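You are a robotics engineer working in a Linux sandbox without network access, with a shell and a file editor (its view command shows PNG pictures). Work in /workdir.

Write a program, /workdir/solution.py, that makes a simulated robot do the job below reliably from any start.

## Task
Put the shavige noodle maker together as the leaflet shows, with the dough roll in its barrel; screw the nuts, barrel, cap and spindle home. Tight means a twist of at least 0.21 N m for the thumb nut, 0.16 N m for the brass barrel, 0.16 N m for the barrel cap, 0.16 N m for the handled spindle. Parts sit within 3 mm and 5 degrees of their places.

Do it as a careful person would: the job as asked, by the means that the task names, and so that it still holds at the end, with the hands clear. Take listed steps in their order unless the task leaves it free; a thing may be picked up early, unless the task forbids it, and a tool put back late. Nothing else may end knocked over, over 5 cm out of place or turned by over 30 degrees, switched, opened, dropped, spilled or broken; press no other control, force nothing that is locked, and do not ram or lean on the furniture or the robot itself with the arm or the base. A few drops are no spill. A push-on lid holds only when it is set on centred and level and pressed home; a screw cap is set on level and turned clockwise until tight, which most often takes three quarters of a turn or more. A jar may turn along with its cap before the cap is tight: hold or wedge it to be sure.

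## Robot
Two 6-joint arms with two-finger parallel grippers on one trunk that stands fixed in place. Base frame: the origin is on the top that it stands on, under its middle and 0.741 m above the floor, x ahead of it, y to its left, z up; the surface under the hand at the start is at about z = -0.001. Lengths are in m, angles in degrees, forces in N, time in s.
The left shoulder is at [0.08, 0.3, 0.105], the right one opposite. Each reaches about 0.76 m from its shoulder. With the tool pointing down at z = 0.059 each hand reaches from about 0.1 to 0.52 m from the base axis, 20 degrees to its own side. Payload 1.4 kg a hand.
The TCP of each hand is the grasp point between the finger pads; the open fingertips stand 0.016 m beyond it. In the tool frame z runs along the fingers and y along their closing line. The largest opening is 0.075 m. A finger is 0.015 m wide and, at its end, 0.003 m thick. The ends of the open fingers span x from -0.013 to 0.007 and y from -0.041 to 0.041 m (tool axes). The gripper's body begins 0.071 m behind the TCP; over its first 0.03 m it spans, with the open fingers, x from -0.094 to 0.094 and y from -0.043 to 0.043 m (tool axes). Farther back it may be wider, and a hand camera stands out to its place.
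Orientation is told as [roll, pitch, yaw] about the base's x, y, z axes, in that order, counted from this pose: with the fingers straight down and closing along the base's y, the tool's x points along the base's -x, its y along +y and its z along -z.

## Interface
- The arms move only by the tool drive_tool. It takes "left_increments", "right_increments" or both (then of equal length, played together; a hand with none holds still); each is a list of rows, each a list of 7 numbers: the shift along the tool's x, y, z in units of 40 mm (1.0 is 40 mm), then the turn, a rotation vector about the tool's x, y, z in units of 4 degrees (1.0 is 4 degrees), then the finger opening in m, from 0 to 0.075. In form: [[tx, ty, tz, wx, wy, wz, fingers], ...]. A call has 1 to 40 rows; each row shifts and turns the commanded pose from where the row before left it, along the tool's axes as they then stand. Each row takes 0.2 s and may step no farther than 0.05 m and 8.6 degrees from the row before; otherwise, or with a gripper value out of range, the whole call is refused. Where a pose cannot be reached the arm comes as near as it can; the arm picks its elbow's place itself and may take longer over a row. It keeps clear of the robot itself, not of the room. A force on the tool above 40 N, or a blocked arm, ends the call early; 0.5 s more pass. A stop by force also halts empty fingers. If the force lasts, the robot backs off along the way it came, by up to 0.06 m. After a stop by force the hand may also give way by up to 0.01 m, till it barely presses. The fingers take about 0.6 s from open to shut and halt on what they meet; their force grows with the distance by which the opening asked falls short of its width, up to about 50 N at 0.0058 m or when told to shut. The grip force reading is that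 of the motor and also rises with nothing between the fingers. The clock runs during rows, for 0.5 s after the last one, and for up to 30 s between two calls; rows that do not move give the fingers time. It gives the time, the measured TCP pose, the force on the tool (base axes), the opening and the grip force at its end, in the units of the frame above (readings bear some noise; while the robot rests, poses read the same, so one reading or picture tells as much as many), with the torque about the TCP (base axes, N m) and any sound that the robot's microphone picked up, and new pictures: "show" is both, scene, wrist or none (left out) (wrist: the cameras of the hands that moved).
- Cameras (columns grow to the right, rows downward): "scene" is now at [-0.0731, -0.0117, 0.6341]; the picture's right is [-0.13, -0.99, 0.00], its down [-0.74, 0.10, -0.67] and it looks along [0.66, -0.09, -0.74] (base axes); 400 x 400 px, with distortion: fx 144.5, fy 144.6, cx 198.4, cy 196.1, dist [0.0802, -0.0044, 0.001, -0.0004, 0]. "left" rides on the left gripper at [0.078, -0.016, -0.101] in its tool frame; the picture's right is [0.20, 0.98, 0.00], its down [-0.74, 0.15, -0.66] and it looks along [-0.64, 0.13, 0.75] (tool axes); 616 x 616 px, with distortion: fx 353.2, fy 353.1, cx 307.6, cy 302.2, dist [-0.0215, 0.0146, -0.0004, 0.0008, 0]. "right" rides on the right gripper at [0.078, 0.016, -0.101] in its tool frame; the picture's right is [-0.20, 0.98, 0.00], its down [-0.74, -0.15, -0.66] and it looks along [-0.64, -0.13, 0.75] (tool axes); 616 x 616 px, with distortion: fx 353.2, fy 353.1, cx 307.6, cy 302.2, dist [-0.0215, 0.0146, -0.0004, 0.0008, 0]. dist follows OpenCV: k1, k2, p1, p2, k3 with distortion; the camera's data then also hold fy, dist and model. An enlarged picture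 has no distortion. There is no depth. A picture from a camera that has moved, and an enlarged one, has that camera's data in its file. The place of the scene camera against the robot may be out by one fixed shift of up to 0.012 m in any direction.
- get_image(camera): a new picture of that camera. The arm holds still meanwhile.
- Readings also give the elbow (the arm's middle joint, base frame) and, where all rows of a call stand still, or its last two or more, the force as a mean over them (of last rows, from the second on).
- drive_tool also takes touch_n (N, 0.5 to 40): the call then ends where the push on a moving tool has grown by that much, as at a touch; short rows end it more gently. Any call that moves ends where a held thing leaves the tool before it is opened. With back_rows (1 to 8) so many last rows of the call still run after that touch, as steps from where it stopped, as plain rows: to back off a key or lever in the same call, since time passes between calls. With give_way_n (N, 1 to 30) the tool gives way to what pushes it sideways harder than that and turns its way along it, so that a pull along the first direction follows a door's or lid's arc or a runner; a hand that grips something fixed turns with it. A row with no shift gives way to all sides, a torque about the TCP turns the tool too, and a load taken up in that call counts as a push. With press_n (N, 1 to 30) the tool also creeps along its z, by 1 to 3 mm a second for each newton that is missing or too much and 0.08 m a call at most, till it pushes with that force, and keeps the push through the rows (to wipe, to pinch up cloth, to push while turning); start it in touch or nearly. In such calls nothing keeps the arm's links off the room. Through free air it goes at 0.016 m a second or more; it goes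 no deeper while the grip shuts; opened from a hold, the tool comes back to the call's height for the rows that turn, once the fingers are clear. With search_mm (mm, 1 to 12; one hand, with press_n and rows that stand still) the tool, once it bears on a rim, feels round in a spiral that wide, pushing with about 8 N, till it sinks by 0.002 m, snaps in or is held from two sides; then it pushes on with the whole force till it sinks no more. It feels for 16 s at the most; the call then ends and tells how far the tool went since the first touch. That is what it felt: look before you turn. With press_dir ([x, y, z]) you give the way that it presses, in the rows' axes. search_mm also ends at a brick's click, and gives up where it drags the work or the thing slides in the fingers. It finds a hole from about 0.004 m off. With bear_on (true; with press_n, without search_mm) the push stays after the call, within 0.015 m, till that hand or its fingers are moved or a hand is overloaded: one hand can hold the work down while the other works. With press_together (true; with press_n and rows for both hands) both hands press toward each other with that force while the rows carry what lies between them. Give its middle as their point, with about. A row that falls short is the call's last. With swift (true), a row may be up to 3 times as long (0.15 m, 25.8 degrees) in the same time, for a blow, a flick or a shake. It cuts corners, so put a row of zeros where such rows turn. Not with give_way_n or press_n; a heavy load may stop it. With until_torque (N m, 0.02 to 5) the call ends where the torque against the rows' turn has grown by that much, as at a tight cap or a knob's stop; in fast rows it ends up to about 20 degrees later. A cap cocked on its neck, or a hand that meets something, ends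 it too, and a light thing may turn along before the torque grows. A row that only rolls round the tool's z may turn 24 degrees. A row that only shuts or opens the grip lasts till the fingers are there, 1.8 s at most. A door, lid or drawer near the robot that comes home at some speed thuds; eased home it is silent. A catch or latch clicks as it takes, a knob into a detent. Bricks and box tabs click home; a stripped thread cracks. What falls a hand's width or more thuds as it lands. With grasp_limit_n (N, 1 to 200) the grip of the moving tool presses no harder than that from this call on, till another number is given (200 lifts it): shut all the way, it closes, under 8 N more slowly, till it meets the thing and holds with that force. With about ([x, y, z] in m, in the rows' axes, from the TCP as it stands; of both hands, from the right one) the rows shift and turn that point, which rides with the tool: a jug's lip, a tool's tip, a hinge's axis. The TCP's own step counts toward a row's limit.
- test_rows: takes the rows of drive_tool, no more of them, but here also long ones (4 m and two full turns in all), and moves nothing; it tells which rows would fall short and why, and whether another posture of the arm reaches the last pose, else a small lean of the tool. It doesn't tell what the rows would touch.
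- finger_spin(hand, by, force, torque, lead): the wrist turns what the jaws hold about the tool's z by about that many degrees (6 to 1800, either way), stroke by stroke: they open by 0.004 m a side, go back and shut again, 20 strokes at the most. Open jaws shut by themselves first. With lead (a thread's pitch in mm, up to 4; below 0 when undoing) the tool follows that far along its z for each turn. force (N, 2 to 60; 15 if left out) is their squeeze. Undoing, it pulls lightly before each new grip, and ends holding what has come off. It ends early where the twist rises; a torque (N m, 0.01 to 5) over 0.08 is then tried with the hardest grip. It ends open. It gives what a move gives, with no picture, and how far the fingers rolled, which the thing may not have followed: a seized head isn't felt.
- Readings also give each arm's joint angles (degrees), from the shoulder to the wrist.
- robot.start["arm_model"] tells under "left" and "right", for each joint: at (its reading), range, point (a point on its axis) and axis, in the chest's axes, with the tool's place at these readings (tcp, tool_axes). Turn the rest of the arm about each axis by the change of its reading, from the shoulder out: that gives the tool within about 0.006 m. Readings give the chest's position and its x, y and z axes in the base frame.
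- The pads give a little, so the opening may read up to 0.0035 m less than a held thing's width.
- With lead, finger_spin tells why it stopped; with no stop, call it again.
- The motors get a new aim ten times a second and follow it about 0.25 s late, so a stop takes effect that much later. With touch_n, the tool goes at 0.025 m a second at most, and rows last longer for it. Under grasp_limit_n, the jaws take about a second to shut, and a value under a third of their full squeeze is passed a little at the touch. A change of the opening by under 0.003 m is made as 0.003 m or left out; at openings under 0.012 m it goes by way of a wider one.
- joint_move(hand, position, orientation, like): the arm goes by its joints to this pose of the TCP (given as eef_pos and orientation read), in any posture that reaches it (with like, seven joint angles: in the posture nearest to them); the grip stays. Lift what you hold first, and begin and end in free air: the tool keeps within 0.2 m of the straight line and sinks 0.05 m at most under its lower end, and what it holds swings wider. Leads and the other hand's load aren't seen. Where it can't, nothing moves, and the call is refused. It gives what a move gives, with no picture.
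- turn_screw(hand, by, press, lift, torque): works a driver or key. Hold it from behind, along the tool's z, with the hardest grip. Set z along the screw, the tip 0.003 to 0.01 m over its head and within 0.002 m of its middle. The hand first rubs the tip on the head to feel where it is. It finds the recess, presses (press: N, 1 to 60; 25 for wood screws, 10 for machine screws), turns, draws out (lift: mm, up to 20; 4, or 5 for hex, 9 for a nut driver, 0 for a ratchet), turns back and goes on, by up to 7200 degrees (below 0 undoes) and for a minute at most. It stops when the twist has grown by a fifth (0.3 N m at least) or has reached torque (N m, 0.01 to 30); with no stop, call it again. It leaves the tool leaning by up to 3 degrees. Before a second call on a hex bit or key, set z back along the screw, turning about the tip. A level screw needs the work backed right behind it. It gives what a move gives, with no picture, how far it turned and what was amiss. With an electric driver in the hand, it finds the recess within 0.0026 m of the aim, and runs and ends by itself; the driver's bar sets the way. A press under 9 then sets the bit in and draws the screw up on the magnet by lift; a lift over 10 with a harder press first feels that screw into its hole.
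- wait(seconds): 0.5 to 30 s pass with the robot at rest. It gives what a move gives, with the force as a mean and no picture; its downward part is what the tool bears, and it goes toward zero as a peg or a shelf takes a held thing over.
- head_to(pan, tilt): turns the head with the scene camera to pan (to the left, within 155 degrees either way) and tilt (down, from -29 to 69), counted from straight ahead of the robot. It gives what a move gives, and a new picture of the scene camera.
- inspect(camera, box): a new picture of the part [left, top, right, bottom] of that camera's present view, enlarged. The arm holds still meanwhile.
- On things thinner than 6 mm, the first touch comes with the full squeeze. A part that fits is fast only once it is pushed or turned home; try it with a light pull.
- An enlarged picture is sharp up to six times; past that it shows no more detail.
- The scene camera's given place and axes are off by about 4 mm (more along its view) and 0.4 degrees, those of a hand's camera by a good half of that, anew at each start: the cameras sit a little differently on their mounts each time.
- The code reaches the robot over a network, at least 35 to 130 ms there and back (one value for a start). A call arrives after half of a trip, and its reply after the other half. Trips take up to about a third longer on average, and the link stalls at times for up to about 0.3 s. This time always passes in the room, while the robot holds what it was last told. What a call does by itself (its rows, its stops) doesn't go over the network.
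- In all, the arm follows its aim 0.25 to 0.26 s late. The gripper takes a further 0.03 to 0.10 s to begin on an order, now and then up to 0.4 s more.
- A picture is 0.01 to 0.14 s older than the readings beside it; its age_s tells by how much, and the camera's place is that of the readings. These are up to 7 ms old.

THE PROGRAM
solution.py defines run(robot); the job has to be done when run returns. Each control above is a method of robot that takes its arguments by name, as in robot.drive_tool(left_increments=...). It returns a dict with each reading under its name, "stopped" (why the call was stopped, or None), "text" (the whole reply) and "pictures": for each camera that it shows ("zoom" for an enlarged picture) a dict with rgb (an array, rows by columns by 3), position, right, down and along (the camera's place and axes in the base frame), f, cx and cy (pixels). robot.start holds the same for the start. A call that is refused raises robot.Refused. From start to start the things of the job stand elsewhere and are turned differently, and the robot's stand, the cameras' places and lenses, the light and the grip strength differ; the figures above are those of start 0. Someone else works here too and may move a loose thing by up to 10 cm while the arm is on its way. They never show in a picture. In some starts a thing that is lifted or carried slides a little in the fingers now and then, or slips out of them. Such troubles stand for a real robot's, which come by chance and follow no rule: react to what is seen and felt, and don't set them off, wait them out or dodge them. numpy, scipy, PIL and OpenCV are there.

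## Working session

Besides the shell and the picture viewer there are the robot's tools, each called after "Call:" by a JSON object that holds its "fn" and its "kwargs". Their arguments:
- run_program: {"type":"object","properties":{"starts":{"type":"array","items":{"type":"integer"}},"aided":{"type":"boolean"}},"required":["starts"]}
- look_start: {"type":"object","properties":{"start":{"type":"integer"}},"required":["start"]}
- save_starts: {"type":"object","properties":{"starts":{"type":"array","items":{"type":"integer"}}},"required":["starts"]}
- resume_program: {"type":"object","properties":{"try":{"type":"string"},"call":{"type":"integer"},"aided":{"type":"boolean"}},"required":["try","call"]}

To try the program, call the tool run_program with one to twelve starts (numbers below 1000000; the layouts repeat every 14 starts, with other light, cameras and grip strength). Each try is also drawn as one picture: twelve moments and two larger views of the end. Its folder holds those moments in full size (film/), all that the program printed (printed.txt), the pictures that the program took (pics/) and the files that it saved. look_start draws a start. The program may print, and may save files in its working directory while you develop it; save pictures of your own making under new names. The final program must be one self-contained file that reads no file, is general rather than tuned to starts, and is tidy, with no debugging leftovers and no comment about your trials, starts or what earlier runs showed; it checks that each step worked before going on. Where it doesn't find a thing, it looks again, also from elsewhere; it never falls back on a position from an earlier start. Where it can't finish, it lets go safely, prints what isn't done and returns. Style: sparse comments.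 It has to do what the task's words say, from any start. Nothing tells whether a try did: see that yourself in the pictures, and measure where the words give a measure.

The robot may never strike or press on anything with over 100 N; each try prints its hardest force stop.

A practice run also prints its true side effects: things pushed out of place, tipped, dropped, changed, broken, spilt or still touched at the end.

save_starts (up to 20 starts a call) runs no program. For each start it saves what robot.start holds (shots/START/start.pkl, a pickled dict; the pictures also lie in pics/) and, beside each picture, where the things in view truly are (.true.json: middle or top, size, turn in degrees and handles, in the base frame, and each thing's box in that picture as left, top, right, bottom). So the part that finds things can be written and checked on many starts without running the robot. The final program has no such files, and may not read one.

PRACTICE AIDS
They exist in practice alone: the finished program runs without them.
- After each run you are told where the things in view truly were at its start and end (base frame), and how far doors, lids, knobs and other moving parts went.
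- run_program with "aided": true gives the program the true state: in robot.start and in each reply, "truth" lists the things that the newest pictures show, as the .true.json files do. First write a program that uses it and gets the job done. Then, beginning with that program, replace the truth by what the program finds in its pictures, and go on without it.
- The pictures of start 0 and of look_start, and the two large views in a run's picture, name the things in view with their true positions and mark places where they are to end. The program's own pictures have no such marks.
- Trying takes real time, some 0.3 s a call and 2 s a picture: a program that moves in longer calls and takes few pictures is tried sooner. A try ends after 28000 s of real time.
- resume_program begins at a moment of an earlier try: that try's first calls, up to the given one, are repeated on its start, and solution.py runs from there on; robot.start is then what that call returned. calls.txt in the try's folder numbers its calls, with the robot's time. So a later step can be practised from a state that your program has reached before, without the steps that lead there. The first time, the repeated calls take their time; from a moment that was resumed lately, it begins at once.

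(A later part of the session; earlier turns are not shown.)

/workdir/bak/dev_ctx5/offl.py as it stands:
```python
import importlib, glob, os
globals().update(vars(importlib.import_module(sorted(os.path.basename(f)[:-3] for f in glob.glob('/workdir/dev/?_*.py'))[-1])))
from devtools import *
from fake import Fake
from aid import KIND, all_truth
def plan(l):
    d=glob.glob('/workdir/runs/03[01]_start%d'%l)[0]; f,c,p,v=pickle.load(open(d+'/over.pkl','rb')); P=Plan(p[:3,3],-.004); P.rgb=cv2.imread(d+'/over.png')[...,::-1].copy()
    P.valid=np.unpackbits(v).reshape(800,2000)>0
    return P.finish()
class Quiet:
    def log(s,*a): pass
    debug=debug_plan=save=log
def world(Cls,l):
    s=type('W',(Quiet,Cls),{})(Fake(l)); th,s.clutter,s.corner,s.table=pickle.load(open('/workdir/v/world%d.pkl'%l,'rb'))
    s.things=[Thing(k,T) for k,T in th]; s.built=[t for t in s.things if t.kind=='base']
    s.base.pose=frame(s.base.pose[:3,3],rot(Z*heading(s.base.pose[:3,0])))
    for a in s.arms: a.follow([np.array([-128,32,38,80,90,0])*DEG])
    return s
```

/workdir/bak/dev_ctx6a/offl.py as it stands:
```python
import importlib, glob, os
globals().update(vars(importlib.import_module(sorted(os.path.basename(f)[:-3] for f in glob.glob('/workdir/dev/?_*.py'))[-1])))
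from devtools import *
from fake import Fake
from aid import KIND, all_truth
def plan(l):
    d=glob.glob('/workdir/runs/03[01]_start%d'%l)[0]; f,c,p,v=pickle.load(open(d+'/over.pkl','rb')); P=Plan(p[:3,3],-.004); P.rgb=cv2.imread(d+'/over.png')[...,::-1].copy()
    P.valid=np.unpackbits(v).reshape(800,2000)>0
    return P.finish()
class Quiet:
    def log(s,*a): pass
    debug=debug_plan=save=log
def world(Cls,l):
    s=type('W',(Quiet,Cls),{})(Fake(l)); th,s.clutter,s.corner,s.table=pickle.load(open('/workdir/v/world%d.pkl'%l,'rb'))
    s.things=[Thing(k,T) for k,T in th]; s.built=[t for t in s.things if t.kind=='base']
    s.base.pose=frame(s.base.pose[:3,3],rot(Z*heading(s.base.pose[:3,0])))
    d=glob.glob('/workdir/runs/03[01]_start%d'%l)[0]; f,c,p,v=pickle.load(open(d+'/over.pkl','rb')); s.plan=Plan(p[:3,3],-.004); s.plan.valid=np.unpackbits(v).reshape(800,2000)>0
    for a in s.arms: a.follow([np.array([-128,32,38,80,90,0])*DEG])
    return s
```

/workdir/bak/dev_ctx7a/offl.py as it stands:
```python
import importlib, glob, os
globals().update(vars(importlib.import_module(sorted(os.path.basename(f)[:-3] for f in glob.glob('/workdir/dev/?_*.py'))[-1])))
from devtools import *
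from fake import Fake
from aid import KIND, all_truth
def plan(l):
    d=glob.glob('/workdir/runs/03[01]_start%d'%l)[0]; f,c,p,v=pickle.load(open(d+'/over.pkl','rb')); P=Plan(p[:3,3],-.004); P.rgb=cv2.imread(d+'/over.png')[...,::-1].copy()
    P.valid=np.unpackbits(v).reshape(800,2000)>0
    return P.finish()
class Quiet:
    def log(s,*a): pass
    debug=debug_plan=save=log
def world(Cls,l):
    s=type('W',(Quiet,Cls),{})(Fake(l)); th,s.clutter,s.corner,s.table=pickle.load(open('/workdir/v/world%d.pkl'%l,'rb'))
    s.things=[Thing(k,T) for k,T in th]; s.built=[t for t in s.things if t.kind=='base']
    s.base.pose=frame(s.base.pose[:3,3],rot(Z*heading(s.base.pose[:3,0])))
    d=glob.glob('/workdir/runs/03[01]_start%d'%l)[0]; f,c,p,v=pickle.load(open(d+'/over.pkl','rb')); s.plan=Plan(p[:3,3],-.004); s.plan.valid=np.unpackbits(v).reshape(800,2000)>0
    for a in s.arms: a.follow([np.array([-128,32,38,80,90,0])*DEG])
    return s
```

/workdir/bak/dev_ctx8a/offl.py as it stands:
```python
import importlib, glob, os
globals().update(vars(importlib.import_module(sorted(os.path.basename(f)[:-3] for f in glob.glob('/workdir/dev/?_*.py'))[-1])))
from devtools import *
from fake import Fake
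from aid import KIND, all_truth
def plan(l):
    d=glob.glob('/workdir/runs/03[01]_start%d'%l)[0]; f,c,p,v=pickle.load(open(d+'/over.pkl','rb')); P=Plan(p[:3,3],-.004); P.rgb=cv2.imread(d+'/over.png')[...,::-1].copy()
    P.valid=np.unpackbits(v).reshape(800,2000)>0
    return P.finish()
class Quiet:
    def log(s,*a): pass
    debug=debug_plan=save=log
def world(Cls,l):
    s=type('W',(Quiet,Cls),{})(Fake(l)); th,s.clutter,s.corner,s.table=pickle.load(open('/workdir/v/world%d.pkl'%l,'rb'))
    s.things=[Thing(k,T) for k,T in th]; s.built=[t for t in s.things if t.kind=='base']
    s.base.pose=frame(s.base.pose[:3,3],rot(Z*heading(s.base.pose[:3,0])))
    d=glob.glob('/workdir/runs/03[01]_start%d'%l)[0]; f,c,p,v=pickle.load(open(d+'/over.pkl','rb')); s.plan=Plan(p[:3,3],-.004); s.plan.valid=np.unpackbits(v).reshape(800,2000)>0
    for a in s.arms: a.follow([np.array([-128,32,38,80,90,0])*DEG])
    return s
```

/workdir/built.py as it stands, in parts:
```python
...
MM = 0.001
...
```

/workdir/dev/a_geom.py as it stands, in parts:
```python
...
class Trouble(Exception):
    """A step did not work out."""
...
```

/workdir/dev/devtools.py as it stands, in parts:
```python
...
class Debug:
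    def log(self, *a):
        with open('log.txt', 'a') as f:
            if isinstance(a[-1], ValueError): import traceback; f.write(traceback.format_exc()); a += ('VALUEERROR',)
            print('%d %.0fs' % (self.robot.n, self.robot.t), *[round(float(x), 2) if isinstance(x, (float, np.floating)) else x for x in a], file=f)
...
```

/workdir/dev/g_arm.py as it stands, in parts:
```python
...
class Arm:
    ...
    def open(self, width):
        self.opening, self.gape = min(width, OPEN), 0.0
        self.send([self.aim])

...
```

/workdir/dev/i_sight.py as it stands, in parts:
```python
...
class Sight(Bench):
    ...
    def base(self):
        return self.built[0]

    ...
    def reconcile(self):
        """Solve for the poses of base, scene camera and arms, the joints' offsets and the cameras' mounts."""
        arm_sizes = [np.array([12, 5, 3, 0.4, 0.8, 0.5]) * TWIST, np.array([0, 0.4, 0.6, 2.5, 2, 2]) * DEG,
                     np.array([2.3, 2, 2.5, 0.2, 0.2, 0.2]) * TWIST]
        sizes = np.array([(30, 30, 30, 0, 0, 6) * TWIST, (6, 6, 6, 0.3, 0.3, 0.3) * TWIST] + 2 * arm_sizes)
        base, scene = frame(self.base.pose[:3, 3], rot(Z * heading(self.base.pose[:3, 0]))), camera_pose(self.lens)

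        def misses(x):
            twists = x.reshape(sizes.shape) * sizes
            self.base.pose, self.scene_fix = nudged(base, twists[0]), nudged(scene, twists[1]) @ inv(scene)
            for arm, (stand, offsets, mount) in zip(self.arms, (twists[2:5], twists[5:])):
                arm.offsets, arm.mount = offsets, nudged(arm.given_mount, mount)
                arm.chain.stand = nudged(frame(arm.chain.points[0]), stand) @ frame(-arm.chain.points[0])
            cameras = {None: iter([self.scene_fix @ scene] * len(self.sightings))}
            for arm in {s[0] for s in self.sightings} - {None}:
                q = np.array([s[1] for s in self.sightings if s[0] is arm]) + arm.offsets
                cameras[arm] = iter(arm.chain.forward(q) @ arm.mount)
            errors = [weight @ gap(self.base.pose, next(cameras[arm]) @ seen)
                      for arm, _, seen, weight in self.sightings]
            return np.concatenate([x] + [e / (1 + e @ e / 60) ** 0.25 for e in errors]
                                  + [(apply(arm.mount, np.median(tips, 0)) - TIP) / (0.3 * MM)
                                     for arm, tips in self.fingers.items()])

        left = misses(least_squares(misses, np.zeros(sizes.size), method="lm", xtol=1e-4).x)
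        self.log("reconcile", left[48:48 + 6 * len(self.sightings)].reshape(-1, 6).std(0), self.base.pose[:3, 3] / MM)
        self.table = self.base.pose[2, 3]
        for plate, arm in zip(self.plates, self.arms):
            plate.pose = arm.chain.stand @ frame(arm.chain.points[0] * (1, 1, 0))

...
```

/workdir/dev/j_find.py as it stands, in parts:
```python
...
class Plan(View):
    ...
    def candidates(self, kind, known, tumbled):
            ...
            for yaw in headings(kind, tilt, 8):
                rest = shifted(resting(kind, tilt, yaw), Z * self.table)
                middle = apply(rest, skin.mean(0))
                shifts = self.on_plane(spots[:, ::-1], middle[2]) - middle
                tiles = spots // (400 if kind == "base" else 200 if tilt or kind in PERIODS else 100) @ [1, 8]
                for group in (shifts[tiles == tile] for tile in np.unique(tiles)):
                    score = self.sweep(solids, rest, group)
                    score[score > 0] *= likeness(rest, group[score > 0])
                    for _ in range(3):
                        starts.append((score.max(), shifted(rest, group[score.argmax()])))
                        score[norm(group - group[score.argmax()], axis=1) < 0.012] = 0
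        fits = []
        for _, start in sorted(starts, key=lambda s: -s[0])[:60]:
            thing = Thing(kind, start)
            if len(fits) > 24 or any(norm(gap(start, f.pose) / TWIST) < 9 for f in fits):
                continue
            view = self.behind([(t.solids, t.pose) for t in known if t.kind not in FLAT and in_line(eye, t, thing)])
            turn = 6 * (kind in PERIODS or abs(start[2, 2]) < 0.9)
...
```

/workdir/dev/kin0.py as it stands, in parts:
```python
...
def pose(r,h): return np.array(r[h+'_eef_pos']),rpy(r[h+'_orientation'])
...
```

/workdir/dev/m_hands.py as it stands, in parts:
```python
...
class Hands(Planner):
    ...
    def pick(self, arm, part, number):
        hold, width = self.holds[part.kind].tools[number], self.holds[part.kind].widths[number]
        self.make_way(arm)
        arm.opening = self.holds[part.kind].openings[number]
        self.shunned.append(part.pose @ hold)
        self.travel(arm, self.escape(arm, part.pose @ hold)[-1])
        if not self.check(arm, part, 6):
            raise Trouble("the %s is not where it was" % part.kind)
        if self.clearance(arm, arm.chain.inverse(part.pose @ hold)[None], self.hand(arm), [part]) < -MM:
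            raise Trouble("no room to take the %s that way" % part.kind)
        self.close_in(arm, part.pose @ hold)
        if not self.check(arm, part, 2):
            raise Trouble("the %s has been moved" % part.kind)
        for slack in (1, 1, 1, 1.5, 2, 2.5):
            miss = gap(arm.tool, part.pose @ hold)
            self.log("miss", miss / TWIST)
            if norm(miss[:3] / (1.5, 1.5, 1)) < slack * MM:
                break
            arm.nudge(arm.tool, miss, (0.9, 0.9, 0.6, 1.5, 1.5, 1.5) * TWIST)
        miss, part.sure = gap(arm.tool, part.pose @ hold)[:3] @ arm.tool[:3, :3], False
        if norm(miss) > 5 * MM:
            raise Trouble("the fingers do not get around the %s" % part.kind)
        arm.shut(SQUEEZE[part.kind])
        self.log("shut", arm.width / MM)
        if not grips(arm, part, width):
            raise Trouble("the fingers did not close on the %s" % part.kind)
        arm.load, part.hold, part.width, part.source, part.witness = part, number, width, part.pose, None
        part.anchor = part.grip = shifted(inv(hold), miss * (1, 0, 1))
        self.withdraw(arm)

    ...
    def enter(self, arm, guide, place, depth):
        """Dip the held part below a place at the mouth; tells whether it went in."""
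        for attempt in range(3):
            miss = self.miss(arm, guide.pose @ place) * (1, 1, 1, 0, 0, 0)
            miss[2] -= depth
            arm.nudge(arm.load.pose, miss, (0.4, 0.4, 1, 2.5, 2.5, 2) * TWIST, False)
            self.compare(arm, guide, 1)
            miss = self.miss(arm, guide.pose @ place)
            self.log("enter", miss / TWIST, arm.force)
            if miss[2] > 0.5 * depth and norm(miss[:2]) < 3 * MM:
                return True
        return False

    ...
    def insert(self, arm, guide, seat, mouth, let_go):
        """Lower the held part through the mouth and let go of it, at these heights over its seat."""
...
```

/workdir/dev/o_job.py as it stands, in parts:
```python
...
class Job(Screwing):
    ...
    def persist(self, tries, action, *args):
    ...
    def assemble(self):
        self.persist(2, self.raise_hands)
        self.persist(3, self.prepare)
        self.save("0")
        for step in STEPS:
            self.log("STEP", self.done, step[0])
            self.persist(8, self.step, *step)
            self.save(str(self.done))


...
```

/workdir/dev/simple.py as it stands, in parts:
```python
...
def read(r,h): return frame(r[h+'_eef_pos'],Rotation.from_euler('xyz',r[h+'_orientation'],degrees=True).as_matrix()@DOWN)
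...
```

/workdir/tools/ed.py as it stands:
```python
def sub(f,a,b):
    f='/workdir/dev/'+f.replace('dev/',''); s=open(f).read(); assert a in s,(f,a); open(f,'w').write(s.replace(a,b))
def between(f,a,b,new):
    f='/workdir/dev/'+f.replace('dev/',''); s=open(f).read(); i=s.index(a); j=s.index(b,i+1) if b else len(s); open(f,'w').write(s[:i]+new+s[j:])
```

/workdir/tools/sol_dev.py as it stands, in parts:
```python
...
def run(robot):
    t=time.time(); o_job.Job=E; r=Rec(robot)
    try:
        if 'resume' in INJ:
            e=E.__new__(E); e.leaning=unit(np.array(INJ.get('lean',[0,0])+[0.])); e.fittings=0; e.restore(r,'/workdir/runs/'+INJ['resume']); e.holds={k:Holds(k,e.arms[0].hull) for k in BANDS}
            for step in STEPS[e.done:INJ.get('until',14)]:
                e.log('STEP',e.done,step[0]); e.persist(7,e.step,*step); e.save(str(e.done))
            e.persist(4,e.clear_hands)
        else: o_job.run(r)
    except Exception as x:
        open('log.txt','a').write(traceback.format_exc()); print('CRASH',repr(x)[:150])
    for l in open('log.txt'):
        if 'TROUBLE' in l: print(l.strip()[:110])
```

```bash
cd /workdir && python - <<'E'
import sys; sys.path.insert(0,'tools')
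from ed import sub
sub('m_hands.py','if norm(miss) > 5 * MM:\n            raise Trouble("the fingers do not','if norm(miss) > 8 * MM:\n            raise Trouble("the fingers do not')
sub('o_job.py','self.persist(8, self.step','self.persist(10, self.step')
E
sed -i 's/e.persist(7,e.step/e.persist(10,e.step/' tools/sol_dev.py; cp tools/sol_dev.py solution.py
echo '{"214":{"resume":"069_start214/state_13.pkl","drop":[13]}}' > inject.json; grep -n -E "^ *75[0-4][^0-9]" runs/069_start214/calls.txt | cut -c1-120; grep -E "^75[0-4] " runs/069_start214/calls.log | cut -c1-100
```

```text
750:750 1243.2 s drive_tool
751:751 1244.8 s drive_tool
752:752 1244.9 s inspect
753:753 1262.0 s joint_move
754:754 1265.4 s drive_tool
750 1243.2 drive_tool {'right_increments': 1} None 
751 1244.8 drive_tool {'right_increments': 5} None 
752 1244.8 inspect {'camera': 'right', 'box': [212, 69, 426, 283]} None 2.86 times; it has an f, cx 
753 1262.0 joint_move {'hand': 'right', 'position': [0.3291945260345886, -0.2554005206064785, 0.2067
754 1265.4 drive_tool {'right_increments': 14} None 
```

Call:
{"fn": "resume_program", "kwargs": {"try": "069_start214", "call": 752}}

```text
start 214: the program ran to its end; ended at 1675 s after 263 calls; force stops 0; side effects: none; picture: runs/070_start214/film.png
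truly, at the start (base frame, m): steel catch cup middle [0.164, -0.524, 0.006], turned 132.0 degrees; teak leg middle [0.212, 0.07, 0.021], turned 26.0 degrees; teak leg middle [0.011, -0.119, 0.021], turned 62.0 degrees; teak leg middle [0.124, 0.101, 0.021], turned 124.0 degrees; three-armed collar middle [0.387, -0.009, 0.001], turned -87.0 degrees; noodle sieve middle [0.259, -0.472, -0.003], turned 129.0 degrees; steamed dough roll middle [0.352, -0.438, 0.011], turned 169.0 degrees; teak piston middle [0.635, -0.596, 0.003], turned 162.0 degrees; thumb nut middle [0.096, -0.11, -0.001], turned 52.0 degrees; thumb nut middle [0.146, -0.176, -0.001], turned -76.0 degrees; thumb nut middle [0.162, -0.053, -0.001], turned 166.0 degrees; brass barrel middle [0.157, -0.409, 0.018], turned -58.0 degrees; barrel cap middle [0.435, -0.639, 0.011], turned -131.0 degrees; handled spindle middle [0.618, -0.473, 0.035], turned 64.0 degrees; chilli powder cup middle [0.341, 0.305, 0.011], turned 96.0 degrees; window cup lid middle [0.42, 0.314, 0.001], turned 96.0 degrees
truly, at the end (base frame, m): steel catch cup middle [0.329, -0.253, 0.018], turned -152.0 degrees; teak leg middle [0.291, -0.199, 0.033], turned -20.0 degrees; teak leg middle [0.394, -0.249, 0.033], turned -14.0 degrees; teak leg middle [0.3, -0.313, 0.033], turned 3.0 degrees; three-armed collar middle [0.345, -0.253, 0.073], turned -86.0 degrees; thumb nut middle [0.291, -0.199, 0.079], turned 8.0 degrees; thumb nut middle [0.394, -0.249, 0.079], turned 53.0 degrees; thumb nut middle [0.3, -0.313, 0.079], turned 47.0 degrees; brass barrel middle [0.329, -0.255, 0.108], turned -176.0 degrees; barrel cap middle [0.329, -0.255, 0.154], turned -85.0 degrees; handled spindle middle [0.329, -0.255, 0.193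], turned -4.0 degrees; cardamom cup middle [0.261, 0.296, 0.011], turned 96.0 degrees; round spice tin middle [0.249, 0.45, 0.024], turned -84.0 degrees; chilli powder cup middle [0.341, 0.305, 0.011], turned 96.0 degrees; mustard seed cup middle [0.182, 0.287, 0.011], turned 96.0 degrees; turmeric cup middle [0.27, 0.216, 0.011], turned 96.0 degrees
real 657 cpu 112 501088
765 1283s TROUBLE injected drop
850 1429s TROUBLE no room to take the spindle that way
```

```bash
cd /workdir && grep -v -E "examined|arrived" runs/070_start214/log.txt | cut -c1-150 | head -50; grep -n "8 \* MM" dev/m_hands.py; grep -n "persist(10" dev/o_job.py
```

```text
752 0s STEP 13 spindle
752 0s move spindle goal 1 lean 30.0 16.6 cost 10.59 3.13 8.65 0.0
757 1268s    check spindle score 0.66 seen 0.81 [ 1.38  2.19  0.15  1.44 -0.24  1.67]
759 1270s    check spindle score 0.59 seen 0.79 [-1.36 -1.49 -1.   -0.4   0.38 -0.29]
759 1270s miss [-0.04 -1.7  -0.46 -0.31  0.18 -0.43]
760 1272s miss [ 0.31 -0.13 -0.35  0.29  0.07 -0.38]
761 1273s shut 15.0
765 1283s TROUBLE injected drop
799 1310s found spindle 0.79 [ 709.45 -534.34   -0.84] [ 0.1   0.99 -0.01]
803 1319s identify spindle 6.75 [ 704.47 -529.85    1.43] 89.7 [-3. -4.  7.  7.]
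803 1319s found spindle 0.69 [ 621.13 -473.23   36.97] [ 0.04 -0.01  1.  ]
809 1330s identify spindle -0.4 [ 644.08 -469.36   10.13] 78.86 [-1. -2. -0. -3.]
809 1330s found spindle 0.66 [ 706.33 -474.04    4.81] [-0.1  -0.99  0.02]
813 1336s identify spindle 2.31 [ 709.11 -474.71    2.97] 90.44 [-4. -4.  2.  2.]
815 1343s found spindle 0.82 [ 705.34 -531.85    0.76] [0.13 0.99 0.01]
824 1352s identify spindle 6.91 [ 705.55 -529.96    3.1 ] 89.7 [-3. -4.  7.  7.]
824 1352s found spindle 0.67 [ 714.21 -476.77   -0.05] [-0.13 -0.99 -0.02]
828 1359s identify spindle 2.17 [ 710.81 -474.53    1.66] 90.18 [-4. -4.  1.  2.]
828 1359s found spindle 0.38 [ 755.92 -477.33    4.02] [ 0.07 -1.    0.02]
833 1370s identify spindle -0.4 [ 750.18 -477.91   -1.67] 90.79 [-2. -0.]
837 1382s found spindle 0.37 [613.54 -79.32   3.96] [ 0.2  -0.98  0.01]
841 1392s identify spindle 0.86 [595.13 -63.23  37.99] 7.07 [ 0.  1. -2. -2.]
841 1392s found spindle 0.32 [ 613.06 -136.33    1.5 ] [-0.36  0.93  0.  ]
847 1404s identify spindle -0.36 [ 599.49 -124.88   21.81] 2.79 [-0. -1. -2. -1.]
847 1404s move spindle stop 1 lean -135.0 16.6 cost 61.31 3.1 29.01 27.4
850 1429s    check spindle score 0.46 seen 0.83 [4.85 1.38 1.37 0.4  1.71 0.36]
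850 1429s TROUBLE no room to take the spindle that way
850 1429s move spindle stop 1 lean -90.0 12.0 cost 51.63 3.12 24.34 26.68
854 1463s    check spindle score 0.56 seen 0.97 [-6.31 -1.71 -1.9  -0.41 -1.8  -0.48]
860 1468s    check spindle score 0.56 seen 1.00 [ 0.84  0.77 -1.85  0.05  0.15  0.64]
860 1468s miss [ 0.08  2.13 -7.85  0.66  0.72  0.93]
861 1470s miss [-1.76  0.88 -5.71  0.67  1.65  0.28]
862 1470s miss [-1.47  1.24 -5.93  0.65  1.59  0.5 ]
863 1471s miss [-1.18  2.34 -5.6   0.85  0.75  1.22]
864 1472s miss [-2.42 -0.09 -6.73  0.61  2.42  0.49]
865 1473s miss [-2.05  1.31 -6.47  0.7   2.26  0.68]
867 1476s shut 11.0
871 1487s    held spindle score 0.57 seen 0.92 [-1.2   3.61 -1.96 -2.06  1.77  4.32]
873 1490s set down [-1.85 -0.38 -2.84 -0.25  0.26  0.06]
877 1494s    check spindle score 0.60 seen 1.00 [  2.41   3.72 -12.5   -8.42   6.86   0.17]
877 1494s move spindle goal 0 lean 75.0 12.0 cost 4.41 3.08 10.06 0.0
882 1522s    check spindle score 0.61 seen 0.72 [ 3.01 -0.5  -3.56 -2.82  1.19 -0.33]
884 1525s    check spindle score 0.51 seen 0.64 [ 0.5  -0.62  3.34  1.96 -1.63 -0.74]
884 1525s miss [ 0.85 -0.78 -1.28  1.67 -1.67 -0.71]
885 1526s miss [-1.25  4.32 -2.94  1.45  0.58  0.23]
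886 1527s miss [-0.55  2.71 -1.38  1.21  0.52  0.23]
887 1528s miss [-0.68  2.59 -1.3   1.12  0.46  0.4 ]
888 1528s miss [-0.69  1.34 -1.14  0.94  0.05  0.27]
889 1530s shut 11.0
895 1543s    held spindle score 0.61 seen 0.40 [-0.33  0.86 -0.25  1.22  0.39 -0.95]
56:        if norm(miss) > 8 * MM:
187:            self.persist(10, self.step, *step)
```

```bash
cd /workdir && cat tools/build.py && python tools/build.py /workdir/solution.py && wc solution.py && python -c "
import ast,sys
src=open('solution.py').read(); t=ast.parse(src)
# unused locals / names
import collections
names=collections.Counter(n.id for n in ast.walk(t) if isinstance(n,ast.Name) and isinstance(n.ctx,ast.Load))
attrs=collections.Counter(n.attr for n in ast.walk(t) if isinstance(n,ast.Attribute) and isinstance(n.ctx,ast.Load))
for n in ast.walk(t):
    if isinstance(n,(ast.FunctionDef,ast.ClassDef)) and not names[n.name] and not attrs[n.name] and not n.name.startswith('__'): print('unused def',n.name,n.lineno)
    if isinstance(n,ast.FunctionDef):
        loads={m.id for m in ast.walk(n) if isinstance(m,ast.Name) and isinstance(m.ctx,ast.Load)}
        stores={m.id for m in ast.walk(n) if isinstance(m,ast.Name) and isinstance(m.ctx,ast.Store)}|{a.arg for a in n.args.args}
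        u=stores-loads-{'_','self'}
        if u: print('unused var',n.name,u)
    if isinstance(n,ast.Attribute) and isinstance(n.ctx,ast.Store) and not attrs[n.attr]: print('unused attr',n.attr,n.lineno)
for n in t.body:
    if isinstance(n,ast.Assign):
        for m in ast.walk(n.targets[0]):
            if isinstance(m,ast.Name) and not names[m.id]: print('unused global',m.id)
    if isinstance(n,(ast.Import,ast.ImportFrom)):
        for a in n.names:
            if not names[(a.asname or a.name)]: print('unused import',a.name)
"; head -30 solution.py; grep -n "#" solution.py; grep -n -E "open\(|pickle|truth|print\(" solution.py
```

```text
# concatenate dev/?_*.py into one file without the logging
import glob,re,ast,sys
out=[]
for f in sorted(glob.glob('/workdir/dev/?_*.py')):
    s=open(f).read()
    s=re.sub(r'^from \w_\w+ import \*\n+','',s)
    out.append(s.strip('\n'))
s='\n\n\n'.join(out)+'\n'
s=re.sub(r'^ *self\.(log|debug|debug_plan|save)\(.*\n','',s,flags=re.M)
s=re.sub(r'^.*# DEV\n','',s,flags=re.M)
ast.parse(s)
dest=sys.argv[1] if len(sys.argv)>1 else '/workdir/built.py'
open(dest,'w').write(s)
print(len(s.split('\n')),'lines')
for k,l in enumerate(s.split('\n'),1):
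    if len(l)>120: print(k,len(l),l.strip()[:60])
2216 lines
  2215  14424 116494 solution.py
unused def run 2205
unused var edges {'eye'}
unused var reconcile {'left'}
unused var enter {'attempt'}
import copy

import cv2
import numpy as np
from scipy import ndimage
from scipy.optimize import least_squares, linear_sum_assignment
from scipy.spatial import ConvexHull
from scipy.spatial.transform import Rotation

MM = 0.001
DEG = np.pi / 180
TWIST = np.array([MM, MM, MM, DEG, DEG, DEG])
X, Y, Z = np.eye(3)
DOWN = np.diag([-1.0, 1.0, -1.0])
norm = np.linalg.norm


class Trouble(Exception):
    """A step did not work out."""


class Blocked(Trouble):
    """A move was not begun, for want of a way."""


def unit(v):
    return v / np.maximum(norm(v, axis=-1, keepdims=True), 1e-12)


def rot(vector):
453:    # Only stripes differ more over half a pitch than over a whole one.
564:# The robot refuses a move that, by its readings, brings these balls of a finger and of an arm's foot together.
817:    # The room farther from the workplace than this is not mapped, and a wall may stand there.
1103:# Number, colour of the main body and least score of a fit, in the order of the search.
1108:# The tilts, other than upright, at which a part can lie on the table.
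1434:# Where a part can be held: how far the fingertips reach from its top and from its bottom, its width there,
1435:# and how far beyond the TCP its axis lies (mm).
1635:            # Fingers that are wedged in the work would carry it off.
1655:        # The size of the squashed dough does not tell its distance.
1827:# Squeeze for running a thread down (N) and the twist that it is tightened with (N m).
2023:# In the leaflet's order: the part, the one it is sighted against, the height of its seat over the base,
2024:# the heights over that seat at which it enters and is let go, and the pitch of its thread (mm).
2069:            # The thin studs can only be sighted from well above.
781:    def open(self, width):
1633:        arm.open(width + GAP)
1636:            arm.open(arm.width - 3 * MM)
1949:            arm.open(arc.opening)
2000:        arc.arm.open(OPEN)
2168:                arm.open(arm.gape)
2185:                print("Trying again: %s." % trouble)
2211:            print("Stopped: %s." % trouble)
2213:        print("Not done: %s." % ", ".join(step[0] for step in STEPS[job.done:]))
2215:        print("The noodle maker is put together.")
```

```bash
cd /workdir && python - <<'E'
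import sys; sys.path.insert(0,'tools')
from ed import sub
sub('i_sight.py','''        left = misses(least_squares(misses, np.zeros(sizes.size), method="lm", xtol=1e-4).x)
        self.log("reconcile", left[48:48 + 6 * len(self.sightings)].reshape(-1, 6).std(0), self.base.pose[:3, 3] / MM)
''','''        misses(least_squares(misses, np.zeros(sizes.size), method="lm", xtol=1e-4).x)
        self.log("reconcile", self.base.pose[:3, 3] / MM)
''')
sub('m_hands.py','''        for attempt in range(3):
            miss = self.miss(arm, guide.pose @ place) * (1, 1, 1, 0, 0, 0)''','''        for _ in range(3):
            miss = self.miss(arm, guide.pose @ place) * (1, 1, 1, 0, 0, 0)''')
E
python tools/build.py /workdir/solution.py; sed -n 28,88p solution.py; cat dev/e_chain.py; python -c "import solution; print('imports ok')"
```

```text
2216 lines


def rot(vector):
    return Rotation.from_rotvec(np.reshape(vector, (-1, 3))).as_matrix().reshape(np.shape(vector) + (3,))


def rotvec(matrix):
    return Rotation.from_matrix(matrix).as_rotvec()


def frame(p=(0, 0, 0), R=np.eye(3)):
    p, R = np.asarray(p, float), np.asarray(R, float)
    T = np.zeros(np.broadcast_shapes(p.shape[:-1], R.shape[:-2]) + (4, 4))
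    T[..., :3, :3], T[..., :3, 3], T[..., 3, 3] = R, p, 1
    return T


def inv(T):
    return np.linalg.inv(T)


def apply(T, points):
    return np.asarray(points) @ T[:3, :3].T + T[:3, 3]


def shifted(T, by):
    return frame(by) @ T


def nudged(T, twist):
    """T shifted and turned about its own origin, both along the outer axes."""
    return frame(T[:3, 3] + twist[:3], rot(twist[3:]) @ T[:3, :3])


def gap(T, U):
    """The twist that takes T to U."""
    return np.r_[U[:3, 3] - T[:3, 3], rotvec(U[:3, :3] @ T[:3, :3].T)]


def turned(T, point, vector):
    return frame(point, rot(vector)) @ frame(-np.asarray(point)) @ T


def swing(a, b):
    """The shortest rotation vector from direction a to direction b."""
    axis = np.cross(a, b)
    return unit(axis) * np.arctan2(norm(axis), np.dot(a, b))


def heading(v):
    return np.arctan2(v[1], v[0])


def wrap(angle, period=2 * np.pi):
    return (angle + period / 2) % period - period / 2


def grip_axes(yaw, lean):
    """Tool axes with a level closing line and the fingers leaning towards the heading yaw."""
    return rot(np.multiply.outer(yaw, Z)) @ rot(np.multiply.outer(-lean, Y)) @ DOWN

from d_vision import *


class Chain:
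    """Kinematics of one arm: a yaw joint, three parallel pitch joints, a side tilt and a roll."""

    NEUTRAL = np.array([0, 0, 90, 0, 90, 0]) * DEG
    USED = [0, 1, 3, 4, 5, 6]
    FLEX = np.array([0, 1.7, 1.0, 4.6, 13, 0]) * DEG

    def __init__(self, model, chest):
        self.stand = np.eye(4)
        self.points = np.array(model["point"])[self.USED] + chest
        self.axes = unit(np.array(model["axis"])[self.USED])
        self.limits = np.array(model["range"])[self.USED] * DEG
        self.zero = np.array(model["at"])[self.USED] * DEG
        self.home = frame(np.add(model["tcp"], chest), rot(rotvec(np.array(model["tool_axes"]).T)))
        links = self.links(self.NEUTRAL)
        self.points = np.array([apply(L, p) for L, p in zip(links, self.points)])
        self.axes = np.round([L[:3, :3] @ a for L, a in zip(links, self.axes)])
        self.home = links[-1] @ self.home
        self.zero = self.NEUTRAL
        self.wrist = np.array([self.points[4, 0], self.points[0, 1], self.points[5, 2]])

    def links(self, q):
        T, links = self.stand, []
        for j, (point, axis) in enumerate(zip(self.points, self.axes)):
            R = rot(np.multiply.outer(q[..., j] - self.zero[j], axis))
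            T = T @ frame(point - R @ point, R)
            links.append(T)
        return np.stack(links, -3)

    def forward(self, q):
        return self.links(q)[..., -1, :, :] @ self.home

    def inverse(self, T):
        """Joint angles for tool poses, elbow up; nan where out of reach."""
        G = inv(self.stand) @ T @ inv(self.home)
        R = G[..., :3, :3]
        w = R @ self.wrist + G[..., :3, 3] - self.points[0]
        yaw = np.arctan2(w[..., 1], w[..., 0])
        R = rot(np.multiply.outer(-yaw, Z)) @ R
        pitch = np.arctan2(-R[..., 2, 0], R[..., 0, 0])
        side = np.arcsin(np.clip(R[..., 1, 0], -1, 1))
        roll = np.arctan2(-R[..., 1, 2], R[..., 1, 1])
        foot, upper, fore, hand = np.diff(np.vstack([self.points[:4], self.wrist]) @ [1, 0, -1j])
        span = np.hypot(w[..., 0], w[..., 1]) - 1j * w[..., 2] - foot - hand * np.exp(1j * pitch)
        cos = (abs(span) ** 2 - abs(upper) ** 2 - abs(fore) ** 2) / (2 * abs(upper * fore))
        elbow = np.arccos(np.clip(cos, -1, 1)) - np.angle(fore / upper)
        shoulder = np.angle(span / (upper + fore * np.exp(1j * elbow)))
        q = np.stack([yaw, shoulder, elbow, wrap(pitch - shoulder - elbow), side, roll], -1)
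        return np.where((abs(cos) < 1)[..., None], q * self.axes.sum(1) + self.zero, np.nan)

    def raised(self, q, height):
        """The posture with the tool that much higher, by shoulder and elbow alone."""
        goal, steps = self.forward(q)[:3, 3] + height * Z, np.eye(6)[1:3]
        for _ in range(4):
            here, *there = self.forward(np.vstack([q, q + 1e-6 * steps]))[:, :3, 3]
            effect = (there - here) / 1e-6
            q = q + np.linalg.solve(effect @ effect.T + 1e-3 * np.eye(2), effect @ (goal - here)) @ steps
        return q

    def levers(self, q, point):
        """How far a point of the hand sinks as each joint turns."""
        links = self.links(q)[..., :3, :]
        points = np.einsum("...jab,jb->...ja", links[..., :3], np.vstack([self.points[:5], point])) + links[..., 3]
        axes = np.einsum("...jab,jb->...ja", links[..., :3], self.axes)
        return (np.cross(Z, points[..., 5:, :] - points) * axes).sum(-1)

    def droop(self, q):
        """How far the hand's weight bends each joint beyond its reading."""
        return self.FLEX * self.levers(q, self.points[5])

    def margin(self, q):
        """How far the nearest joint is from the end of its range."""
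        return np.nan_to_num(np.minimum(q - self.limits[:, 0], self.limits[:, 1] - q), nan=-1.0).min(-1)
imports ok
```

```bash
cd /workdir && export OMP_NUM_THREADS=1 OPENBLAS_NUM_THREADS=1; (python -u tools/dry.py 4 > /tmp/p0.txt 2>&1 & python -u tools/dry.py 9 > /tmp/p1.txt 2>&1; wait); cat /tmp/p0.txt /tmp/p1.txt; grep -h -E "TROUBLE|STEP" runs/069_start213/log.txt | cut -c1-120 | sed -n 8,22p; df -h /workdir | tail -1
```

```text
4 barr R l67 | pist R l52 | [ 25. -35.  55.  55.  31.] wit az100 el18 d0.55 cpu 41s sim 770s calls 498
9 barr R l75 | spin* R l135 | spin L l67 | [ 30. -11.  89.  29. -55.] wit az90 el11 d0.22 cpu 50s sim 893s calls 516
354 653s STEP 7 nut
366 684s TROUBLE injected drop
484 922s STEP 8 sieve
504 944s STEP 9 barrel
514 974s TROUBLE stopped in row 4 (left hand): the held thing left the tool; the commanded pose is now the measured one
572 1078s TROUBLE stopped in row 5 (left hand): the held thing left the tool; the commanded pose is now the measured one
682 1293s STEP 10 dough
701 1315s STEP 11 piston
726 1342s TROUBLE the piston does not sit right
753 1366s STEP 12 cap
764 1386s TROUBLE injected drop
811 1448s TROUBLE the cap is not where it was
920 1612s STEP 13 spindle
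/dev/vda        252G   26G   56G  32% /
```

```bash
cd /workdir && cp solution.py bak/solution_071.py && rm -rf bak/dev_071 && mkdir bak/dev_071 && cp dev/?_*.py bak/dev_071/ && md5sum solution.py
```

```text
8237ae5b1f0bac87b158e7eb45b533c2  solution.py
```

Call:
{"fn": "run_program", "kwargs": {"starts": [218,219,220,221,222,223,224]}}

```text
start 218: the program ran to its end; ended at 1305 s after 786 calls; force stops 0; side effects: none; picture: runs/071_start218/film.png
truly, at the start (base frame, m): steel catch cup middle [0.238, -0.215, 0.01], turned 20.0 degrees; teak leg middle [0.138, 0.27, 0.025], turned 59.0 degrees; teak leg middle [0.423, 0.058, 0.025], turned -80.0 degrees; teak leg middle [0.16, -0.034, 0.025], turned -54.0 degrees; three-armed collar middle [0.445, 0.186, 0.005], turned -95.0 degrees; steamed dough roll middle [0.457, -0.419, 0.013], turned -31.0 degrees; teak piston middle [0.294, -0.328, 0.008], turned 130.0 degrees; thumb nut middle [0.267, 0.072, 0.003], turned 172.0 degrees; thumb nut middle [0.169, 0.087, 0.003], turned -132.0 degrees; thumb nut middle [0.15, -0.133, 0.003], turned -47.0 degrees; brass barrel middle [0.37, -0.205, 0.023], turned -2.0 degrees; barrel cap middle [0.059, -0.164, 0.016], turned -30.0 degrees; handled spindle middle [0.488, -0.266, 0.005], turned 104.0 degrees; window cup lid middle [0.402, 0.326, 0.005], turned 91.0 degrees; masoor dal cup middle [0.322, 0.324, 0.015], turned 91.0 degrees; black cover knob middle [0.482, 0.327, 0.009], turned 91.0 degrees
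truly, at the end (base frame, m): steel catch cup middle [0.336, -0.07, 0.022], turned -19.0 degrees; teak leg middle [0.303, -0.014, 0.037], turned -93.0 degrees; teak leg middle [0.303, -0.127, 0.037], turned -94.0 degrees; three-armed collar middle [0.352, -0.071, 0.077], turned -89.0 degrees; thumb nut middle [0.302, -0.014, 0.083], turned 152.0 degrees; thumb nut middle [0.303, -0.128, 0.083], turned -73.0 degrees; brass barrel middle [0.336, -0.071, 0.113], turned -169.0 degrees; barrel cap middle [0.336, -0.071, 0.159], turned 69.0 degrees; handled spindle middle [0.336, -0.071, 0.197], turned 111.0 degrees; tiffin tin middle [0.068, -0.714, 0.019], turned 91.0 degrees; tiffin tin middle [0.065, -0.564, 0.019], turned 91.0 degrees
The noodle maker is put together.

start 219: the program ran to its end; ended at 1372 s after 821 calls; force stops 0; side effects: none; picture: runs/071_start219/film.png
truly, at the start (base frame, m): steel catch cup middle [0.15, -0.195, 0.008], turned 139.0 degrees; teak leg middle [0.323, 0.143, 0.023], turned 153.0 degrees; teak leg middle [0.215, 0.178, 0.023], turned 146.0 degrees; teak leg middle [0.151, 0.056, 0.023], turned -142.0 degrees; three-armed collar middle [0.428, 0.133, 0.003], turned 77.0 degrees; steamed dough roll middle [0.241, -0.259, 0.011], turned -88.0 degrees; teak piston middle [0.555, -0.387, 0.006], turned -92.0 degrees; thumb nut middle [0.158, -0.025, 0.001], turned 171.0 degrees; thumb nut middle [0.266, 0.054, 0.001], turned -164.0 degrees; thumb nut middle [0.148, 0.105, 0.001], turned 12.0 degrees; brass barrel middle [0.205, -0.437, 0.02], turned -102.0 degrees; barrel cap middle [0.329, -0.452, 0.013], turned 24.0 degrees; handled spindle middle [0.429, -0.425, 0.003], turned -78.0 degrees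; masoor dal cup middle [0.355, 0.295, 0.013], turned 84.0 degrees; window cup lid middle [0.435, 0.286, 0.003], turned 84.0 degrees; turmeric cup middle [0.364, 0.374, 0.013], turned 84.0 degrees
truly, at the end (base frame, m): steel catch cup middle [0.316, -0.098, 0.02], turned 126.0 degrees; teak leg middle [0.29, -0.037, 0.035], turned 124.0 degrees; teak leg middle [0.275, -0.15, 0.035], turned 180.0 degrees; three-armed collar middle [0.31, -0.083, 0.075], turned 23.0 degrees; thumb nut middle [0.276, -0.15, 0.081], turned 117.0 degrees; thumb nut middle [0.29, -0.037, 0.081], turned 8.0 degrees; brass barrel middle [0.316, -0.098, 0.111], turned -163.0 degrees; barrel cap middle [0.316, -0.098, 0.157], turned 87.0 degrees; handled spindle middle [0.316, -0.098, 0.195], turned 4.0 degrees; tiffin tin middle [-0.035, -0.7, 0.016], turned 84.0 degrees; tiffin tin middle [-0.018, -0.551, 0.016], turned 84.0 degrees; shallow tiffin lid middle [0.116, -0.718, 0.001], turned 84.0 degrees; tiffin tin middle [0.133, -0.568, 0.016], turned 84.0 degrees
Trying again: stopped in row 10 (left hand): the held thing left the tool; the commanded pose is now the measured one.
The noodle maker is put together.

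start 220: the program ran to its end; ended at 1350 s after 876 calls; force stops 0; side effects: none; picture: runs/071_start220/film.png
truly, at the start (base frame, m): steel catch cup middle [0.058, -0.578, 0.015], turned -86.0 degrees; teak leg middle [0.243, -0.066, 0.03], turned 138.0 degrees; teak leg middle [0.42, -0.02, 0.03], turned -164.0 degrees; teak leg middle [0.222, -0.191, 0.03], turned 34.0 degrees; three-armed collar middle [0.424, -0.134, 0.01], turned -13.0 degrees; noodle sieve middle [0.211, -0.526, 0.006], turned 36.0 degrees; steamed dough roll middle [0.446, -0.312, 0.018], turned -173.0 degrees; teak piston middle [0.16, -0.649, 0.013], turned -163.0 degrees; thumb nut middle [0.251, -0.015, 0.008], turned 111.0 degrees; thumb nut middle [0.168, -0.1, 0.008], turned -85.0 degrees; thumb nut middle [0.155, -0.446, 0.008], turned -122.0 degrees; brass barrel middle [0.321, -0.475, 0.037], turned 100.0 degrees; barrel cap middle [0.291, -0.581, 0.02], turned 82.0 degrees; handled spindle middle [0.405, -0.646, 0.038], turned -2.0 degrees; chilli powder cup middle [0.411, 0.215, 0.02], turned 88.0 degrees; round spice tin middle [0.341, 0.372, 0.033], turned -92.0 degrees
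truly, at the end (base frame, m): steel catch cup middle [0.321, -0.338, 0.027], turned 3.0 degrees; teak leg middle [0.287, -0.394, 0.042], turned 65.0 degrees; teak leg middle [0.387, -0.34, 0.042], turned 140.0 degrees; teak leg middle [0.291, -0.279, 0.042], turned 31.0 degrees; three-armed collar middle [0.339, -0.338, 0.082], turned -92.0 degrees; thumb nut middle [0.29, -0.279, 0.088], turned 28.0 degrees; thumb nut middle [0.287, -0.394, 0.088], turned -71.0 degrees; brass barrel middle [0.322, -0.338, 0.118], turned 118.0 degrees; barrel cap middle [0.322, -0.338, 0.164], turned 119.0 degrees; handled spindle middle [0.322, -0.338, 0.202], turned 6.0 degrees; round spice tin middle [0.341, 0.372, 0.033], turned -92.0 degrees; mustard seed cup middle [0.251, 0.22, 0.02], turned 88.0 degrees; cardamom cup middle [0.331, 0.218, 0.02], turned 88.0 degrees; chilli powder cup middle [0.411, 0.215, 0.02], turned 88.0 degrees; cumin cup middle [0.249, 0.14, 0.02], turned 88.0 degrees; turmeric cup middle [0.329, 0.138, 0.02], turned 88.0 degrees
Trying again: the piston does not sit right.
Trying again: the spindle is not where it was.
Trying again: the spindle does not go in.
The noodle maker is put together.

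start 221: the program ran to its end; ended at 1183 s after 763 calls; force stops 0; side effects: none; picture: runs/071_start221/film.png
truly, at the start (base frame, m): steel catch cup middle [0.176, -0.49, 0.008], turned 120.0 degrees; teak leg middle [0.286, 0.098, 0.023], turned -2.0 degrees; teak leg middle [0.134, -0.023, 0.023], turned -104.0 degrees; teak leg middle [0.449, -0.311, 0.023], turned -131.0 degrees; three-armed collar middle [0.361, -0.027, 0.003], turned 173.0 degrees; noodle sieve middle [0.232, -0.577, -0.001], turned 56.0 degrees; steamed dough roll middle [0.461, -0.172, 0.011], turned 125.0 degrees; thumb nut middle [0.155, -0.153, 0.001], turned 40.0 degrees; thumb nut middle [0.177, 0.073, 0.001], turned 39.0 degrees; thumb nut middle [0.215, -0.091, 0.001], turned -159.0 degrees; brass barrel middle [0.367, -0.407, 0.02], turned -36.0 degrees; barrel cap middle [0.38, -0.526, 0.013], turned 56.0 degrees; handled spindle middle [0.589, -0.537, 0.003], turned 148.0 degrees; chilli powder cup middle [0.411, 0.313, 0.013], turned 89.0 degrees; cardamom cup middle [0.331, 0.314, 0.013], turned 89.0 degrees; window cup lid middle [0.41, 0.233, 0.003], turned 89.0 degrees
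truly, at the end (base frame, m): steel catch cup middle [0.329, -0.241, 0.02], turned -178.0 degrees; teak leg middle [0.297, -0.183, 0.034], turned -137.0 degrees; teak leg middle [0.295, -0.297, 0.034], turned -130.0 degrees; three-armed collar middle [0.322, -0.255, 0.074], turned 149.0 degrees; thumb nut middle [0.297, -0.183, 0.08], turned 23.0 degrees; thumb nut middle [0.395, -0.242, 0.08], turned -38.0 degrees; thumb nut middle [0.295, -0.297, 0.08], turned 130.0 degrees; brass barrel middle [0.33, -0.24, 0.11], turned 148.0 degrees; barrel cap middle [0.33, -0.24, 0.156], turned 94.0 degrees; handled spindle middle [0.33, -0.24, 0.195], turned 70.0 degrees; mustard seed cup middle [0.251, 0.315, 0.013], turned 89.0 degrees; cardamom cup middle [0.331, 0.314, 0.013], turned 89.0 degrees; round spice tin middle [0.337, 0.469, 0.026], turned -91.0 degrees; cumin cup middle [0.25, 0.235, 0.013], turned 89.0 degrees; tiffin tin middle [0.044, -0.726, 0.016], turned 89.0 degrees; chilli powder cup middle [0.411, 0.313, 0.013], turned 89.0 degrees
The noodle maker is put together.

start 222: the program ran to its end; ended at 1292 s after 800 calls; force stops 0; side effects: none; picture: runs/071_start222/film.png
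truly, at the start (base frame, m): teak leg middle [0.293, 0.092, 0.029], turned 102.0 degrees; teak leg middle [0.233, 0.174, 0.029], turned -154.0 degrees; teak leg middle [0.16, -0.133, 0.029], turned -124.0 degrees; three-armed collar middle [0.411, 0.053, 0.009], turned 98.0 degrees; noodle sieve middle [0.234, -0.276, 0.005], turned -176.0 degrees; steamed dough roll middle [0.23, -0.42, 0.017], turned -89.0 degrees; teak piston middle [0.465, -0.215, 0.011], turned -122.0 degrees; thumb nut middle [0.082, -0.032, 0.007], turned 31.0 degrees; thumb nut middle [0.215, 0.035, 0.007], turned -28.0 degrees; thumb nut middle [0.162, 0.047, 0.007], turned -157.0 degrees; brass barrel middle [0.45, -0.53, 0.026], turned 147.0 degrees; barrel cap middle [0.376, -0.414, 0.019], turned -17.0 degrees; handled spindle middle [0.568, -0.415, 0.037], turned -150.0 degrees; tiffin tin middle [0.18, -0.627, 0.022], turned 90.0 degrees; window cup lid middle [0.383, 0.256, 0.009], turned 90.0 degrees; window cup lid middle [0.383, 0.336, 0.009], turned 90.0 degrees
truly, at the end (base frame, m): steel catch cup middle [0.307, -0.139, 0.026], turned 57.0 degrees; teak leg middle [0.274, -0.196, 0.041], turned 53.0 degrees; teak leg middle [0.275, -0.081, 0.041], turned 165.0 degrees; three-armed collar middle [0.3, -0.124, 0.081], turned 30.0 degrees; thumb nut middle [0.274, -0.196, 0.087], turned -77.0 degrees; thumb nut middle [0.275, -0.081, 0.087], turned 163.0 degrees; brass barrel middle [0.309, -0.138, 0.116], turned 147.0 degrees; barrel cap middle [0.309, -0.138, 0.162], turned 33.0 degrees; handled spindle middle [0.309, -0.138, 0.201], turned -129.0 degrees; tiffin tin middle [0.028, -0.627, 0.022], turned 90.0 degrees
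Trying again: the spindle is not where it was.
The noodle maker is put together.

start 223: the program ran to its end; ended at 1389 s after 863 calls; force stops 0; side effects: none; picture: runs/071_start223/film.png
truly, at the start (base frame, m): steel catch cup middle [0.302, -0.189, 0.013], turned -46.0 degrees; teak leg middle [0.33, 0.176, 0.028], turned 22.0 degrees; teak leg middle [0.391, -0.21, 0.028], turned 65.0 degrees; three-armed collar middle [0.434, 0.181, 0.008], turned -77.0 degrees; noodle sieve middle [0.196, -0.256, 0.004], turned -53.0 degrees; steamed dough roll middle [0.494, -0.188, 0.02], turned 97.0 degrees; teak piston middle [0.285, -0.28, 0.011], turned 88.0 degrees; thumb nut middle [0.376, 0.302, 0.006], turned -164.0 degrees; thumb nut middle [0.185, 0.092, 0.006], turned 114.0 degrees; thumb nut middle [0.167, 0.218, 0.006], turned -8.0 degrees; brass barrel middle [0.153, -0.1, 0.026], turned -21.0 degrees; barrel cap middle [0.467, -0.39, 0.019], turned -142.0 degrees; handled spindle middle [0.617, -0.304, 0.008], turned 84.0 degrees; window cup lid middle [0.394, 0.375, 0.008], turned 93.0 degrees; masoor dal cup middle [0.314, 0.371, 0.018], turned 93.0 degrees; spindle holder middle [0.51, -0.29, 0.016], turned 93.0 degrees
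truly, at the end (base frame, m): steel catch cup middle [0.341, -0.023, 0.025], turned -62.0 degrees; teak leg middle [0.305, 0.031, 0.04], turned -57.0 degrees; teak leg middle [0.406, -0.02, 0.04], turned -5.0 degrees; teak leg middle [0.311, -0.082, 0.04], turned 92.0 degrees; three-armed collar middle [0.357, -0.024, 0.08], turned -87.0 degrees; thumb nut middle [0.305, 0.032, 0.086], turned -173.0 degrees; thumb nut middle [0.31, -0.082, 0.086], turned 65.0 degrees; brass barrel middle [0.341, -0.024, 0.116], turned -138.0 degrees; barrel cap middle [0.341, -0.024, 0.162], turned -90.0 degrees; handled spindle middle [0.341, -0.024, 0.2], turned 13.0 degrees; tiffin tin middle [0.095, -0.676, 0.022], turned 93.0 degrees; tiffin tin middle [0.087, -0.526, 0.022], turned 93.0 degrees
The noodle maker is put together.

start 224: the program ran to its end; ended at 1486 s after 864 calls; force stops 0; side effects: none; picture: runs/071_start224/film.png
truly, at the start (base frame, m): steel catch cup middle [0.34, -0.192, 0.008], turned 87.0 degrees; teak leg middle [0.177, 0.008, 0.023], turned 170.0 degrees; teak leg middle [0.254, 0.278, 0.023], turned -34.0 degrees; teak leg middle [0.476, 0.079, 0.023], turned -93.0 degrees; three-armed collar middle [0.462, 0.184, 0.003], turned 80.0 degrees; noodle sieve middle [0.323, -0.452, -0.001], turned -163.0 degrees; steamed dough roll middle [0.482, -0.155, 0.014], turned 80.0 degrees; teak piston middle [0.398, -0.321, 0.006], turned 92.0 degrees; thumb nut middle [0.19, 0.081, 0.001], turned 49.0 degrees; thumb nut middle [0.323, 0.135, 0.001], turned 34.0 degrees; thumb nut middle [0.204, -0.104, 0.001], turned -110.0 degrees; brass barrel middle [0.5, -0.427, 0.021], turned -151.0 degrees; barrel cap middle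 [0.149, -0.191, 0.014], turned -68.0 degrees; handled spindle middle [0.192, -0.314, 0.003], turned -76.0 degrees; masoor dal cup middle [0.345, 0.345, 0.013], turned 87.0 degrees; window cup lid middle [0.425, 0.341, 0.003], turned 87.0 degrees
truly, at the end (base frame, m): steel catch cup middle [0.329, -0.049, 0.02], turned 62.0 degrees; teak leg middle [0.293, -0.104, 0.035], turned 142.0 degrees; teak leg middle [0.299, 0.009, 0.035], turned -113.0 degrees; teak leg middle [0.395, -0.054, 0.035], turned -109.0 degrees; three-armed collar middle [0.321, -0.035, 0.075], turned 27.0 degrees; thumb nut middle [0.292, -0.104, 0.081], turned 1.0 degrees; thumb nut middle [0.299, 0.01, 0.081], turned -14.0 degrees; brass barrel middle [0.329, -0.05, 0.111], turned 156.0 degrees; barrel cap middle [0.329, -0.05, 0.157], turned -1.0 degrees; handled spindle middle [0.329, -0.05, 0.196], turned 7.0 degrees; tiffin tin middle [0.015, -0.672, 0.017], turned 87.0 degrees; tiffin tin middle [0.023, -0.522, 0.017], turned 87.0 degrees
Trying again: the collar has been moved.
Trying again: the piston does not sit right.
The noodle maker is put together.
```

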